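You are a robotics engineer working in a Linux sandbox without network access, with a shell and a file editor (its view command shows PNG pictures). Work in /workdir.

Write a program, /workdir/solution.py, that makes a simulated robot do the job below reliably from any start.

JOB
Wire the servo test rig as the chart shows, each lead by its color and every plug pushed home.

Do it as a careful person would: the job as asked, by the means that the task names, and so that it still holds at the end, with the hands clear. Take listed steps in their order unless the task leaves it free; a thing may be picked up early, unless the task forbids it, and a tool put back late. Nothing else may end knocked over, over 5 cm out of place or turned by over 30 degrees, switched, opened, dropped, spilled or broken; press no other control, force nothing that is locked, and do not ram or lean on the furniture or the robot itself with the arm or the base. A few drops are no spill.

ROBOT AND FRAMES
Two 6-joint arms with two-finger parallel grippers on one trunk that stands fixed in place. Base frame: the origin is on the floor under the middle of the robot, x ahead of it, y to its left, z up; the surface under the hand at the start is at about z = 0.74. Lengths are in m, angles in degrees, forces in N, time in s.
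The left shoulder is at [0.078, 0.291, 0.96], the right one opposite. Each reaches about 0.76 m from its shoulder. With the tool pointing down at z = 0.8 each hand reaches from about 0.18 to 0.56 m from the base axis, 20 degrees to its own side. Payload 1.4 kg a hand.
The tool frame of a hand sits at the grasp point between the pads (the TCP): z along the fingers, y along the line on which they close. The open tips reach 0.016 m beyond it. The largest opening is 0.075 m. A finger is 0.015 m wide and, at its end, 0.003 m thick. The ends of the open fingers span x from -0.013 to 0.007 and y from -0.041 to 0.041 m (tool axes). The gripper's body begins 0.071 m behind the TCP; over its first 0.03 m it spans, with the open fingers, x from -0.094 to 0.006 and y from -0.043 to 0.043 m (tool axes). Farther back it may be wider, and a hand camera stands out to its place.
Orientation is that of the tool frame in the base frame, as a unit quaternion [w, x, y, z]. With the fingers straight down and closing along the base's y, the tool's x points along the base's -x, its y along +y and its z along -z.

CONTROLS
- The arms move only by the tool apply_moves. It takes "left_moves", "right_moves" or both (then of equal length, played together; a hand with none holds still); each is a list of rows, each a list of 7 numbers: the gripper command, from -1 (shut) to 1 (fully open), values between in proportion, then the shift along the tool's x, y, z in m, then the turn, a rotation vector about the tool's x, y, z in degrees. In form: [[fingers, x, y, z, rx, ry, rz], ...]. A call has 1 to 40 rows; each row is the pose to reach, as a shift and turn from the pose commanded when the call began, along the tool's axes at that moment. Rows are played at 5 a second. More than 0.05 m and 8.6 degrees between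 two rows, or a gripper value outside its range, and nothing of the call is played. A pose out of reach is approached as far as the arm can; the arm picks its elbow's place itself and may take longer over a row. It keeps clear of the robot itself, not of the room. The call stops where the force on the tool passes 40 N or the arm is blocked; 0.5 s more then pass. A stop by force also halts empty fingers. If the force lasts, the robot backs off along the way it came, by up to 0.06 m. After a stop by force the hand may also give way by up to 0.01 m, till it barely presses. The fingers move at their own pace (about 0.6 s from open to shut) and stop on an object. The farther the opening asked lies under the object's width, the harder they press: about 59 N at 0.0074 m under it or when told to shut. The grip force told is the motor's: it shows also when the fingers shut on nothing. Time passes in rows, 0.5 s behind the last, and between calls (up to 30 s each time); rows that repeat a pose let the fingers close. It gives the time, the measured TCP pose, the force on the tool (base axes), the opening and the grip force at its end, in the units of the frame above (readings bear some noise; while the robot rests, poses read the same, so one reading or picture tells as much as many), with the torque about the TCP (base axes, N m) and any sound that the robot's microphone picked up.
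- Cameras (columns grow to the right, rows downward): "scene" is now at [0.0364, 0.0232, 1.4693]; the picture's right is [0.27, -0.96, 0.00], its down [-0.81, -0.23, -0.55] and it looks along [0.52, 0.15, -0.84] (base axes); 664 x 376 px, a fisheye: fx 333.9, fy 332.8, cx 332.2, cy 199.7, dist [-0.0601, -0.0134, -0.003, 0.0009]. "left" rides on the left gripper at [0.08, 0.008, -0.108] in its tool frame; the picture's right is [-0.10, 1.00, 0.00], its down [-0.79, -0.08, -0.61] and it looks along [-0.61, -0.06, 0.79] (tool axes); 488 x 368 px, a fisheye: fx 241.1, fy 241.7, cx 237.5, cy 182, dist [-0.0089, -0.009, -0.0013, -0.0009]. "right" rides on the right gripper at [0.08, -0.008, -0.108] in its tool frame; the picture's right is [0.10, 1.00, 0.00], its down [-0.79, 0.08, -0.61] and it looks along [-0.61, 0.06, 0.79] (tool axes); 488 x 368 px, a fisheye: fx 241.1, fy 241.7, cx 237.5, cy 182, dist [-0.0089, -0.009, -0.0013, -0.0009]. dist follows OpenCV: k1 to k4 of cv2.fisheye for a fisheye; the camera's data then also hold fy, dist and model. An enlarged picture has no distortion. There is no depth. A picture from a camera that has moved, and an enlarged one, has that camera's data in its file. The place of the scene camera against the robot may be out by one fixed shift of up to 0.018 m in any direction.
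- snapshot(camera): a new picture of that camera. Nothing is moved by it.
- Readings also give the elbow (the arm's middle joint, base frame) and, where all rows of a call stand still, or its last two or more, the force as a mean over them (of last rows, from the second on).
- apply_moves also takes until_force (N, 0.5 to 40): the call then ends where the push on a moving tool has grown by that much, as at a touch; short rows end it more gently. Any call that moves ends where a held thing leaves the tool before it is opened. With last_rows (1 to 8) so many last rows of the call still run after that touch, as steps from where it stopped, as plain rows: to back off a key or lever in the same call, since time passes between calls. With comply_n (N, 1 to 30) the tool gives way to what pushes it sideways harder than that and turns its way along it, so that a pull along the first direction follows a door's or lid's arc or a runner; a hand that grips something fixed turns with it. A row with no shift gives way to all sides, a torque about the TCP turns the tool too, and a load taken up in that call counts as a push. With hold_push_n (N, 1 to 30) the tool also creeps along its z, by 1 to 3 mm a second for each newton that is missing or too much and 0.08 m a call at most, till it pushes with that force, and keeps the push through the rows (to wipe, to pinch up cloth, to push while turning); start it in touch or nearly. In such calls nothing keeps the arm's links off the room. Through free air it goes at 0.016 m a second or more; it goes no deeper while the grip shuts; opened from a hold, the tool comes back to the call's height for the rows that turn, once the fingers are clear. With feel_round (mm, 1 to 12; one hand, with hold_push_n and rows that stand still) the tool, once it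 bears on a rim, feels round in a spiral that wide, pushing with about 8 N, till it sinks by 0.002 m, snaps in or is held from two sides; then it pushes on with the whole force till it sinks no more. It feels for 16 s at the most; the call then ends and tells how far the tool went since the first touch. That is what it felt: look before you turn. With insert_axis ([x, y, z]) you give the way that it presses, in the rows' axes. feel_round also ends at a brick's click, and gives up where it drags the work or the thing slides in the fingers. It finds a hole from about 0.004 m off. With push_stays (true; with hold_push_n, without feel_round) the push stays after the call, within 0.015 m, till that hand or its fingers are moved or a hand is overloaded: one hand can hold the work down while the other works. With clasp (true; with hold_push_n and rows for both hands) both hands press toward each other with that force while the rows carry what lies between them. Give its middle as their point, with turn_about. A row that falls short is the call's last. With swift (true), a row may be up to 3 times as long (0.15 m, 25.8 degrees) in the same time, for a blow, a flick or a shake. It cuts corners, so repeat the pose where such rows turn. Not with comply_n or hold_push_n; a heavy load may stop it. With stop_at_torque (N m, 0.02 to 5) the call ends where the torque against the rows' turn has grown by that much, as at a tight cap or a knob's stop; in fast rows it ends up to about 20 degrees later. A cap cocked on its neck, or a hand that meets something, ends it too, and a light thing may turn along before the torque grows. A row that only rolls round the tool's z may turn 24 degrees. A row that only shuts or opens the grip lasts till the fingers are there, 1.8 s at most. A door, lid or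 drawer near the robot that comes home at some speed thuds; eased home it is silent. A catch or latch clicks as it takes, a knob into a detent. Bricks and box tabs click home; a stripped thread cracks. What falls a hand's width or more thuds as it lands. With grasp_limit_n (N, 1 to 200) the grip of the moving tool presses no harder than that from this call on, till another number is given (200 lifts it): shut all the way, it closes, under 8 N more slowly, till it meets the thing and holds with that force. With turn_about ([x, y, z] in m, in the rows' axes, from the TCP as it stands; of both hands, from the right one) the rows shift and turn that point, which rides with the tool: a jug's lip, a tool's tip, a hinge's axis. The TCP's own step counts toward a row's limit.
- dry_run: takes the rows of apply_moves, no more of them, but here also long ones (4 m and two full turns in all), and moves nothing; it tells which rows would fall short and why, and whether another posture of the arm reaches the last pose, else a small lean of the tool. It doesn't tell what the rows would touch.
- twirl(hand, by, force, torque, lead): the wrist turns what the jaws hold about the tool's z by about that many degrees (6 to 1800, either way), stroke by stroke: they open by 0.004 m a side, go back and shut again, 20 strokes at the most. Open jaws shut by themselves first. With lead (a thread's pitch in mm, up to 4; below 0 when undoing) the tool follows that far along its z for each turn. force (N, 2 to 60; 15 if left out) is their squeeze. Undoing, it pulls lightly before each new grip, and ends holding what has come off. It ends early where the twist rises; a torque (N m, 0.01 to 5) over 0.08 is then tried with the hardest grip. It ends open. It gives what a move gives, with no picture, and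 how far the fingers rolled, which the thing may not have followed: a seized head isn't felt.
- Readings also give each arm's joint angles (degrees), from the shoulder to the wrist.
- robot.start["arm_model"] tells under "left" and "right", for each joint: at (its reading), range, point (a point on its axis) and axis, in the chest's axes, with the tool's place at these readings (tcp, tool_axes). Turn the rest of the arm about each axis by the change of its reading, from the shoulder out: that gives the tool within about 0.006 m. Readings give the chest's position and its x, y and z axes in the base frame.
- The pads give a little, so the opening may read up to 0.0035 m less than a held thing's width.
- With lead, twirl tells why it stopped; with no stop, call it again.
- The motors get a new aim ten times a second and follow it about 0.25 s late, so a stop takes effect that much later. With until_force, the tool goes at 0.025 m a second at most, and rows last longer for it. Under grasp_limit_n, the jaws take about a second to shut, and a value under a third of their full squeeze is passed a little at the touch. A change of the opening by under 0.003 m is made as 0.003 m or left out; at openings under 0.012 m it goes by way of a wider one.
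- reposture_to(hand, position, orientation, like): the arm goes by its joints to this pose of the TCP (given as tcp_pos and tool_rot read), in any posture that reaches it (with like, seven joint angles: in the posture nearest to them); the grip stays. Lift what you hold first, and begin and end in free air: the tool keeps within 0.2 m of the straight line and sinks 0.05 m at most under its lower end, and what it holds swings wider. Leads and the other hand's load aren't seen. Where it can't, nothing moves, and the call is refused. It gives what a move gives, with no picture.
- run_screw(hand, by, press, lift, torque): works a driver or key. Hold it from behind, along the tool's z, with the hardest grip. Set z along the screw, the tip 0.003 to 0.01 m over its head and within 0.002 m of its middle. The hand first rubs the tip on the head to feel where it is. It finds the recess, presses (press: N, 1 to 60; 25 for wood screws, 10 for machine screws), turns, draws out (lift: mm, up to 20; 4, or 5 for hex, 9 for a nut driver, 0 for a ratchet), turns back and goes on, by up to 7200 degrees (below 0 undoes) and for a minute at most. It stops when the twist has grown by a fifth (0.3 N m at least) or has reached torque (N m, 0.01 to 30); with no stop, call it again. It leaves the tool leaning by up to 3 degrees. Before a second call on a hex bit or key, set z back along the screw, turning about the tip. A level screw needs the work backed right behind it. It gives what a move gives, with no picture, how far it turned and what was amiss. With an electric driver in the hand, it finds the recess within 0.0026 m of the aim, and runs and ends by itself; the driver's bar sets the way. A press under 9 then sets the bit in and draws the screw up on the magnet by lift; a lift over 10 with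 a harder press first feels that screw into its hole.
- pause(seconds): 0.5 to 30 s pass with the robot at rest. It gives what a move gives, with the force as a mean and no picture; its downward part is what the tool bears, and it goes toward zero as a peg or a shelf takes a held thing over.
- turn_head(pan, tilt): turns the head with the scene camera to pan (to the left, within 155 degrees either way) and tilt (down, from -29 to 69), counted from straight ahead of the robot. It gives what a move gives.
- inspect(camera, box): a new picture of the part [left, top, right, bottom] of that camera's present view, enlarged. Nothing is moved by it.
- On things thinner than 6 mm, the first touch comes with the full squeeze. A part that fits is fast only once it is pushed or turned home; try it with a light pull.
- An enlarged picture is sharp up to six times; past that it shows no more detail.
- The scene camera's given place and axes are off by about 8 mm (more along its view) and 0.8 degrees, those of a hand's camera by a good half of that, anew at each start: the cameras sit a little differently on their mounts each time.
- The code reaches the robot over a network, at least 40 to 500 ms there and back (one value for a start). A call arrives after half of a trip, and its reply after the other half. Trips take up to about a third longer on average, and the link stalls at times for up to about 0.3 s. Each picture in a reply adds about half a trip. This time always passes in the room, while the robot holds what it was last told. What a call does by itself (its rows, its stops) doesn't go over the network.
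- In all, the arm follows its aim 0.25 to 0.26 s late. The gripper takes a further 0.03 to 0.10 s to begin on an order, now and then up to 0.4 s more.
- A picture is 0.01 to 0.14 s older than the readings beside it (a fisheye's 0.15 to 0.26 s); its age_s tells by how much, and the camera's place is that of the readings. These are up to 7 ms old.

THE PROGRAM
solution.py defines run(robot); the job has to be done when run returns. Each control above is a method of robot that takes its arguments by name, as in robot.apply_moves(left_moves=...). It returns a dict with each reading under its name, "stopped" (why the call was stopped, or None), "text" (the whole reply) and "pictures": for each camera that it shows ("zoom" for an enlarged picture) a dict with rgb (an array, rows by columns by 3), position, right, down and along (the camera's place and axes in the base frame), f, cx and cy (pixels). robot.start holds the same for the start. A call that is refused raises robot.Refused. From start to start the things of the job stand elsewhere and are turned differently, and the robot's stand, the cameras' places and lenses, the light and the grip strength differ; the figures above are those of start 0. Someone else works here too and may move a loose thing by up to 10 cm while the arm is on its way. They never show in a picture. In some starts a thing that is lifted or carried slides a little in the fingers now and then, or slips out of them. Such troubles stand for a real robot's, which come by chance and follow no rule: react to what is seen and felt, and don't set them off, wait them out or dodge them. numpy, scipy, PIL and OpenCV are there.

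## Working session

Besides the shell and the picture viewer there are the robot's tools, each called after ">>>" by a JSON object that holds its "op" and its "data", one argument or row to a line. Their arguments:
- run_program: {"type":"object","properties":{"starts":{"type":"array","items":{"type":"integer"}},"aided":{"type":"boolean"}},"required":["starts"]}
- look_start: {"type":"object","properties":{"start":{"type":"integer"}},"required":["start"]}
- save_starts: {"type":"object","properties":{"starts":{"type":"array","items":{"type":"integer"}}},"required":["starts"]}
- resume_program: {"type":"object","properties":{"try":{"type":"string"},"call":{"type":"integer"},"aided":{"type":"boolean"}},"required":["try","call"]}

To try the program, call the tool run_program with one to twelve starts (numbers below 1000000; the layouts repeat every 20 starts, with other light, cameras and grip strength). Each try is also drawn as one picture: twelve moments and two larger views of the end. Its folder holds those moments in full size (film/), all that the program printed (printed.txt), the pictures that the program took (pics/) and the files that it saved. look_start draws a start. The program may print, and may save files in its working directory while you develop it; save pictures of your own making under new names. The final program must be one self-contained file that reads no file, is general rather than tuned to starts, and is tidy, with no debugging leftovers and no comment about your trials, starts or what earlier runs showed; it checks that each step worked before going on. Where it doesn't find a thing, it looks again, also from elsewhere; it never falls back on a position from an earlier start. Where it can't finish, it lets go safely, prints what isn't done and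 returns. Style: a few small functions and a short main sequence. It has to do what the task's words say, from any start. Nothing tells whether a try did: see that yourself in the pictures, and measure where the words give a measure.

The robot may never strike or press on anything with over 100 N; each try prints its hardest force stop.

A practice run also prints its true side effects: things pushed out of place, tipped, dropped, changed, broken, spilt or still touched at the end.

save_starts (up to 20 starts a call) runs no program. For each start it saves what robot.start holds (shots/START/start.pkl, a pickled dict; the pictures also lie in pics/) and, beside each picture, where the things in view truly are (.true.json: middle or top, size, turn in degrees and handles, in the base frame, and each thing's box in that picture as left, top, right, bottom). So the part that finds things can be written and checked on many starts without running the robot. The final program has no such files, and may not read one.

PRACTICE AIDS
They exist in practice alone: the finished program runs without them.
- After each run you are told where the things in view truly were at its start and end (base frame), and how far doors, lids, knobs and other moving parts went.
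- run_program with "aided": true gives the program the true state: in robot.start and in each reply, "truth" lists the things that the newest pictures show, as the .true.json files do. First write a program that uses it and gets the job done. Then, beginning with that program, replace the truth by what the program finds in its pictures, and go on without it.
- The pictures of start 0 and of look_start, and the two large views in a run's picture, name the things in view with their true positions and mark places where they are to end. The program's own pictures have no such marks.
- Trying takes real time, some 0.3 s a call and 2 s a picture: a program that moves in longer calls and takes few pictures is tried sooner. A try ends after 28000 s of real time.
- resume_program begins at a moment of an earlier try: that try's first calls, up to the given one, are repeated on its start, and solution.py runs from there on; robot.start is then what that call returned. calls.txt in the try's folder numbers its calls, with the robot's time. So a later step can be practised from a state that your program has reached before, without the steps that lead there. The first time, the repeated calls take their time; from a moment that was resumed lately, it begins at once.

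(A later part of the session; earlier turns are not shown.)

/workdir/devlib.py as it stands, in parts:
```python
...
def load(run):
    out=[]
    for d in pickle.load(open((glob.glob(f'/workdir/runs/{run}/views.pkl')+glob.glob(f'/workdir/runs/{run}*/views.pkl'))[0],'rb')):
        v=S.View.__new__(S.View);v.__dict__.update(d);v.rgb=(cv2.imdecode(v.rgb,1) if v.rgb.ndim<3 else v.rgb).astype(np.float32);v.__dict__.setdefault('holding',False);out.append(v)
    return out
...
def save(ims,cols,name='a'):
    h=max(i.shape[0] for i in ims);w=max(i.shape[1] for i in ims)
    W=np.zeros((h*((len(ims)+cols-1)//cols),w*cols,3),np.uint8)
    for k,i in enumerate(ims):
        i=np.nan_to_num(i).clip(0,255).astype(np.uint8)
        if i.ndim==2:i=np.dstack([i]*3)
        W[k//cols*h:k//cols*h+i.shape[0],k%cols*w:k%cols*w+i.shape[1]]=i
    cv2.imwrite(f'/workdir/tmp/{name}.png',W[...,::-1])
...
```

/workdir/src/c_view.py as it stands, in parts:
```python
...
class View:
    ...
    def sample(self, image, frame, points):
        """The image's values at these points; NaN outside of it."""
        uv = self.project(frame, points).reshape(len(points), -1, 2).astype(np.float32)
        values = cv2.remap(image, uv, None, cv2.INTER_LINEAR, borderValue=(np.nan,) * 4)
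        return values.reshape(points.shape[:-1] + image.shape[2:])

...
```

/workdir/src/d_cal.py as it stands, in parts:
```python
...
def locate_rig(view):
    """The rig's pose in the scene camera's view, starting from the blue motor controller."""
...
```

View /workdir/tmp/a.png

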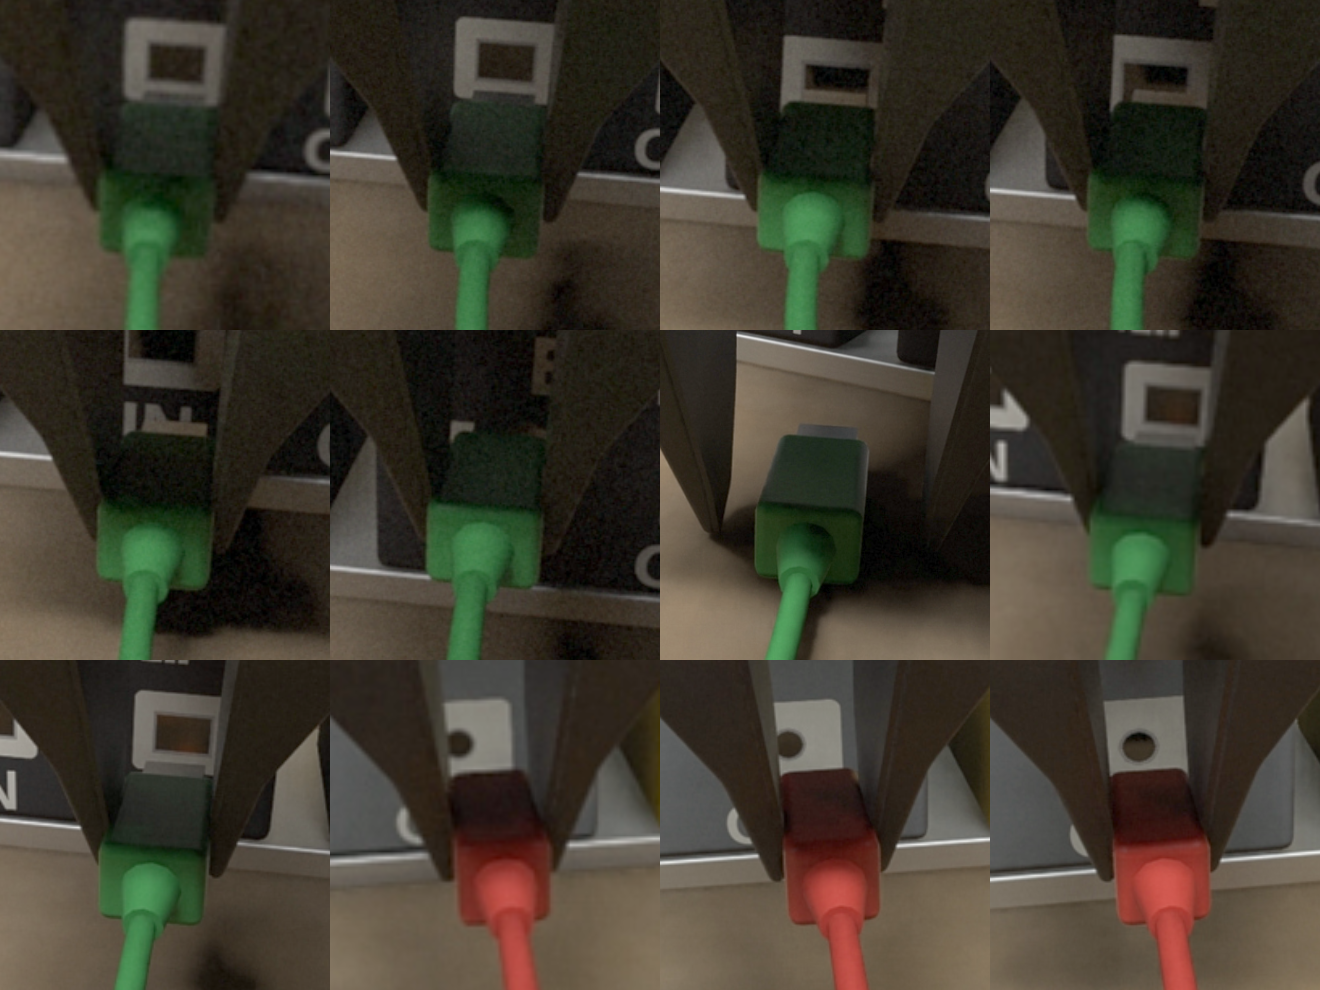

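```bash
cd /workdir && grep -hE "down |WIRE|TRANSFER|pick miss|STEP|SETBACK" runs/014_start0/log.txt runs/014_start1/log.txt | cut -c1-120 | head -70; grep -h "line " runs/014_start1/log.txt | head -12; sed -n 60,68p runs/014_start1/calls.txt | cut -c1-150
```

```text
STEP t 62.7 view 11 wired []
WIRE green [-114. -240.] -> 9 right bearing 15
   down [ 0.06 -0.5  -0.99 -0.01  0.06  0.02]
   pick miss [-10.83  -1.7    0.85  -0.3    1.81   0.55]
   down [-0.13  0.    0.09 -0.76 -0.08  0.  ]
   pick miss [-1.6  -0.19 -1.05 -0.22  0.74  0.72]
STEP t 179.5 view 34 wired [9]
TRANSFER green [ -26. -181.] -> [-120. -160.] 0 right 1
STEP t 63.9 view 11 wired []
TRANSFER orange [ -70. -152.] -> [-100. -500.] 0 right 0
   down [ 0.01 -0.46 -0.58 -0.44  0.11 -0.19]
   pick miss [-7.23 -2.65  1.   -0.73  1.53  0.6 ]
   down [-0.22  0.2  -0.39 -0.17 -0.22 -0.17]
   pick miss [-0.61 -1.21 -1.71 -0.29 -0.47  0.31]
   set down [ 0.    0.77  2.68 -0.15  0.11 -0.67]
STEP t 111.3 view 17 wired []
WIRE green [ -76. -215.] -> 8 right bearing 16
   down [-0.16 -0.23 -0.66 -0.7  -0.06 -0.09]
   pick miss [-6.17  4.13  0.63  0.34  0.55 -3.93]
   down [-0.16  0.05 -0.66  0.28 -0.21 -0.24]
   pick miss [-7.33  2.33 -1.45 -0.09  0.07  4.03]
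   down [ 0.28 -0.4   0.36 -0.01  0.17 -0.17]
   pick miss [ 2.97 -1.31 -1.61  0.23  0.35 -0.02]
SETBACK green stopped in row 10 (right hand): the arm was blocked (hand on something outside); the commanded pose is now
STEP t 160.0 view 29 wired []
TRANSFER blue [-170.  297.] -> [-120. -100.] 0 left 0
   down [ 0.83 -1.59 -0.06 -0.44 -0.45  0.42]
   pick miss [-8.7   5.03 -1.57  0.31  1.51 -0.05]
   down [ 0.5  -0.04 -0.15 -0.4  -0.22  0.27]
   pick miss [-3.24  2.84 -1.69  0.24  0.53  0.12]
   down [ 0.49 -0.41  0.09 -0.06 -0.17  0.61]
   pick miss [-1.16  3.53 -1.62  0.39  0.34  0.28]
   down [-0.11 -0.6   0.07  0.91 -0.25  0.04]
   pick miss [ 3.58  0.22 -2.18  0.29 -0.49 -0.83]
SETBACK blue the fingers do not get round the blue plug
STEP t 189.7 view 37 wired []
WIRE green [ -53. -277.] -> 8 right bearing 16
   down [-0.   -0.48 -0.85 -0.22  0.14  0.04]
   pick miss [-8.69 -3.8  -1.46 -0.45 -0.93  0.25]
   down [ 0.05 -0.04 -0.36  0.05 -0.03  0.07]
   pick miss [-0.28  0.29 -2.78 -0.19  0.44  0.33]
   down [ 0.27  0.35 -0.32 -0.19  0.22  0.1 ]
   pick miss [-0.64 -1.41  0.94  0.08  0.01 -0.16]
SETBACK green the green plug does not line up
STEP t 255.0 view 47 wired []
WIRE green [ -28. -195.] -> 8 right bearing 16
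   down [ 0.05 -0.53 -0.64 -0.3  -0.01 -0.  ]
   pick miss [-9.44  0.04 -0.32  0.2   0.21  0.53]
   down [-0.1   0.51 -0.17 -0.42 -0.55  0.03]
   pick miss [ 0.55 -1.14  2.16 -0.48 -0.38 -0.23]
   down [-0.17  0.29 -0.08  0.01 -0.41 -0.05]
   pick miss [ 0.69 -0.12  1.47 -0.36 -0.56 -0.01]
SETBACK green the green plug does not line up
STEP t 322.7 view 57 wired []
TRANSFER blue [-170.  297.] -> [-100.  -40.] 0 left 0
   down [-0.09 -0.23 -0.81 -0.72  0.1  -0.05]
   pick miss [-11.83  -2.21   2.54  -0.33   1.66  -0.97]
   down [-0.4   0.81 -0.17 -0.71 -0.44 -0.42]
   pick miss [ 1.53 -1.04  0.66  0.18 -1.25 -0.96]
   set down [-1.2   2.11  6.37 -0.08  0.46 -0.38]
STEP t 360.2 view 63 wired []
WIRE red [-53. 294.] -> 0 left bearing 4
   down [ 0.19 -0.54 -0.66 -0.46 -0.06  0.  ]
   pick miss [-4.73 -1.73 -0.73 -0.17  1.91 -1.28]
   down [ 0.01  0.22 -0.46 -0.2   0.11 -0.02]
   pick miss [-7.22  0.01 -0.42 -0.16  0.4   0.98]
   down [ 0.15 -0.27  0.37 -0.24  0.12  0.06]
   pick miss [ 0.96  0.37 -0.46 -0.09 -0.43 -0.07]
SETBACK red stopped in row 9 (left hand): the arm was blocked (hand on something outside); the commanded pose is now the
STEP t 403.9 view 74 wired []
   line [ 0.13 -0.48  0.61 -0.05  0.32  0.09] hit [-0.02 -1.8 ]
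   line [ 0.03 -0.01 -0.2   0.24 -0.12 -0.08] hit [-0.64 -0.59]
   line [-0.85  2.11  0.27 -8.16  1.22 -0.02] hit [11.88 15.27]
   line [-0.66  2.46 -0.02 -7.52  1.9   0.09] hit [12.59 16.68]
   line [-0.49  2.29  0.32 -7.81  1.91 -0.22] hit [11.2  16.15]
   line [-0.56  2.59 -0.47 -6.8   1.6  -0.18] hit [10.69 16.39]
   line [-0.5   2.37 -0.11 -7.18  1.58 -0.14] hit [10.08 15.63]
   line [-0.35  2.31  0.19 -7.61  1.78 -0.28] hit [ 9.49 15.72]
   line [-0.45  2.25  0.26 -7.73  1.44 -0.21] hit [ 9.19 15.58]
   line [-0.44  2.19  0.31 -7.75  1.34 -0.17] hit [ 8.65 15.25]
   line [-0.18  2.25  0.07 -7.43  1.79  0.12] hit [ 7.9 14.9]
   line [-0.1   2.17  0.21 -7.58  1.85  0.18] hit [ 7.4  14.59]
60 139.7 s inspect
61 140.8 s inspect
62 143.4 s apply_moves
63 143.6 s inspect
64 146.2 s apply_moves
65 146.4 s inspect
66 150.4 s apply_moves
67 150.6 s inspect
68 153.4 s apply_moves
```

```bash
cd /workdir && cat src/x_fric.py; head -c 1500 runs/007_start0/log.txt; ls runs/010_start0; tail -n 12 runs/010_start0/solution.py | cut -c1-160
```

```text
def run(robot):
    arm = Arm(robot, 'right')
    log = []
    goal = step(0.47, -0.17, 0.81) @ leaning(25)
    arm.move(step(z=0.08) @ goal, goal)
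    q0 = arm.q_aim.copy()
    def go(tag, path):
        arm.play(path); log.append((tag, arm.reply['time_s'], arm.q_aim.copy(), arm.q.copy(), arm.force, arm.reply['right_tcp_pos'], arm.reply['right_joint angles']))
    amp = np.radians([0.8, 2.6, 2.6, 2.0, 1.6, 1.6])
    tri = np.r_[np.arange(1, 9), np.arange(7, -9, -1), np.arange(-7, 9), np.arange(7, -1, -1)] / 8
    for name, sel in (('j2', [0, 1, 0, 0, 0, 0]), ('j3', [0, 0, 1, 0, 0, 0]), ('all', [1, 1, -1, 1, 1, 1])):
        for s in tri:
            go(name, [q0 + amp * sel * s])
    rng = np.random.default_rng(0)
    for k in range(8):
        go('away', [q0 + amp * rng.uniform(-1, 1, 6) * [1, .5, .5, 1, 1, 1]] * 2)
        path = [q0 + amp * [1, 1, -1, 1, 1, 1] * 0.5 * s for s in (1, 1.6, 0, -1.4, -1.4, 0, 1.2, 1.2, 0, -1, -1, 0, .8, .8, 0, -.6, -.6, 0, .4, 0)]
        go('dither', path)
    for k in range(4):
        go('rest', [q0] * 10)
    pickle.dump(log, open('fric.pkl', 'wb'))
calls.txt
film
film.png
pics
printed.txt
solution.py
    t, jac = arm.forward(q0)
    per_n = jac.T @ np.r_[1, 0, 0, np.cross((0.03, 0, -0.012), (1, 0, 0))] / arm.STIFFNESS
    for name, fs in (('ramp14', [5, 10, 14]), ('ramp17', [5, 10, 14, 17]), ('ramp20', [5, 10, 15, 20]), ('ramp25', [5, 10, 15, 20, 25]), ('slow25', list(range(2
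        try:
            arm.play([q0 + per_n * f for f in fs])
        except Setback: pass
        st(arm, name)
        arm.play([q0] * 2); st(arm, '  relax')
        arm.look((0, 0, 0.008), 15)
    arm.grip(0.027); st(arm, 'open')
    arm.move(step(x=-0.01, z=0.03) @ arm.tool); arm.look((0, 0, 0.03), 15); st(arm, 'up')
    arm.move(step(x=0.02, z=0.03) @ arm.tool @ step(ry=0.5)); arm.look((0, 0, 0.06), 15); st(arm, 'up')head: cannot open 'runs/007_start0/log.txt' for reading: No such file or directory
```

```bash
cd /workdir && python3 - <<'EOF'
import pickle,numpy as np,glob
np.set_printoptions(precision=2,suppress=True,linewidth=200)
L=pickle.load(open(glob.glob('runs/*/fric.pkl')[0],'rb'))
q0=L[-1][2]
for tag in ('all',):
    for l in [l for l in L if l[0]==tag][8:42]: print(np.degrees(l[2]-q0), np.degrees(l[2]-l[3]))
for l in L:
    if l[0] in('dither',): print(l[0], np.degrees(l[3]-q0))
EOF
```

```text
[ 0.7   2.27 -2.27  1.75  1.4   1.4 ] [ 0.26  1.02 -1.04  0.91  0.58  0.53]
[ 0.6   1.95 -1.95  1.5   1.2   1.2 ] [ 0.21  0.7  -0.7   0.7   0.53  0.48]
[ 0.5   1.63 -1.63  1.25  1.    1.  ] [ 0.09  0.35 -0.3   0.35  0.19  0.16]
[ 0.4  1.3 -1.3  1.   0.8  0.8] [ 0.22  0.04 -0.01  0.19  0.19  0.15]
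[ 0.3   0.98 -0.98  0.75  0.6   0.6 ] [ 0.1  -0.26  0.3  -0.08 -0.02 -0.06]
[ 0.2   0.65 -0.65  0.5   0.4   0.4 ] [ 0.   -0.59  0.66 -0.36 -0.22 -0.26]
[ 0.1   0.32 -0.33  0.25  0.2   0.2 ] [-0.01 -0.88  0.96 -0.61 -0.41 -0.49]
[0. 0. 0. 0. 0. 0.] [-0.1  -1.15  1.22 -0.85 -0.61 -0.69]
[-0.1  -0.32  0.33 -0.25 -0.2  -0.2 ] [-0.13 -1.43  0.61 -0.85 -0.5  -0.56]
[-0.2  -0.65  0.65 -0.5  -0.4  -0.4 ] [-0.23 -1.8   1.03 -1.16 -0.7  -0.76]
[-0.3  -0.98  0.98 -0.75 -0.6  -0.6 ] [-0.37 -1.9   1.17 -1.13 -0.7  -0.67]
[-0.4 -1.3  1.3 -1.  -0.8 -0.8] [-0.43 -1.92  0.93 -0.92 -0.69 -0.74]
[-0.5  -1.63  1.63 -1.25 -1.   -1.  ] [-0.53 -2.02  1.23 -1.11 -0.85 -0.93]
[-0.6  -1.95  1.95 -1.5  -1.2  -1.2 ] [-0.56 -1.96  1.08 -1.09 -0.82 -0.97]
[-0.7  -2.27  2.27 -1.75 -1.4  -1.4 ] [-0.54 -1.86  0.98 -1.01 -0.81 -0.96]
[-0.8 -2.6  2.6 -2.  -1.6 -1.6] [-0.34 -2.05  1.13 -0.85 -0.59 -0.69]
[-0.7  -2.27  2.27 -1.75 -1.4  -1.4 ] [-0.22 -1.67  0.61 -0.33 -0.31 -0.48]
[-0.6  -1.95  1.95 -1.5  -1.2  -1.2 ] [-0.17 -1.38  0.33 -0.12 -0.24 -0.3 ]
[-0.5  -1.63  1.63 -1.25 -1.   -1.  ] [-0.07 -1.05  0.    0.13 -0.04 -0.1 ]
[-0.4 -1.3  1.3 -1.  -0.8 -0.8] [ 0.03 -0.74 -0.29  0.37  0.16  0.1 ]
[-0.3  -0.98  0.98 -0.75 -0.6  -0.6 ] [ 0.08 -0.42 -0.65  0.64  0.34  0.25]
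[-0.2  -0.65  0.65 -0.5  -0.4  -0.4 ] [ 0.03 -0.1  -0.96  0.87  0.51  0.42]
[-0.1  -0.32  0.33 -0.25 -0.2  -0.2 ] [ 0.11  0.21 -1.28  1.14  0.7   0.61]
[0. 0. 0. 0. 0. 0.] [ 0.14  0.5  -1.52  1.24  0.63  0.67]
[ 0.1   0.32 -0.33  0.25  0.2   0.2 ] [ 0.22  0.78 -1.17  0.86  0.78  0.62]
[ 0.2   0.65 -0.65  0.5   0.4   0.4 ] [ 0.33  1.15 -1.52  1.09  0.98  0.83]
[ 0.3   0.98 -0.98  0.75  0.6   0.6 ] [ 0.35  1.43 -1.41  1.23  0.85  0.58]
[ 0.4  1.3 -1.3  1.   0.8  0.8] [ 0.5   1.27 -1.48  1.35  0.68  0.76]
[ 0.5   1.63 -1.63  1.25  1.    1.  ] [ 0.55  1.54 -1.62  1.29  0.77  0.8 ]
[ 0.6   1.95 -1.95  1.5   1.2   1.2 ] [ 0.63  1.5  -1.48  1.23  1.03  0.95]
[ 0.7   2.27 -2.27  1.75  1.4   1.4 ] [ 0.49  1.4  -1.38  1.29  0.69  0.89]
[ 0.8  2.6 -2.6  2.   1.6  1.6] [ 0.63  1.54 -1.54  1.35  0.95  0.98]
[ 0.7   2.27 -2.27  1.75  1.4   1.4 ] [ 0.49  1.04 -0.95  0.72  0.7   0.73]
[ 0.6   1.95 -1.95  1.5   1.2   1.2 ] [ 0.39  0.73 -0.61  0.45  0.5   0.53]
dither [ 0.02  0.18 -0.34 -0.05 -0.09 -0.03]
dither [ 0.01  0.17  0.17 -0.43 -0.16 -0.14]
dither [ 0.05  0.43  0.17  0.1  -0.01  0.05]
dither [ 0.03  0.17 -0.01  0.17  0.03  0.22]
dither [ 0.03  0.31  0.07  0.04 -0.14  0.15]
dither [ 0.07  0.28  0.24 -0.05  0.    0.28]
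dither [-0.03  0.22  0.1  -0.04 -0.12  0.08]
dither [ 0.09  0.28  0.42 -0.2   0.12  0.28]
```

```bash
cd /workdir && python3 - <<'EOF'
from devlib import *
V=load('014_start1')
rig=V[20].rig
ims=[]
for i in (11,12):
    v=V[i]
    print(i,getattr(v,'side',None),v.rgb.shape)
v=V[0]
seen=locate_rig(v)
y,z=np.meshgrid(np.arange(0.42,-0.42,-0.0006),np.arange(0.11,-0.08,-0.0006))
im=np.nan_to_num(v.sample(v.rgb,seen,np.dstack([0*y,y,z])))
im=np.ascontiguousarray((255*(im/255)**0.7).astype(np.uint8))
for h in np.arange(0,0.11,0.02): cv2.line(im,(0,int((0.11-h)/0.0006)),(1400,int((0.11-h)/0.0006)),(0,255,255),1)
v=V[1]; print(v.side)
v2=[]
for i in (1,2,3):
    v=V[i]; v.camera=v.camera; v2.append((255*(v.rgb/255)**0.7)[::-1,::-1][:,10:476])
save([im,np.hstack(v2)],1)
EOF
```

```text
11 None (664, 664, 3)
12 None (664, 664, 3)
left
```

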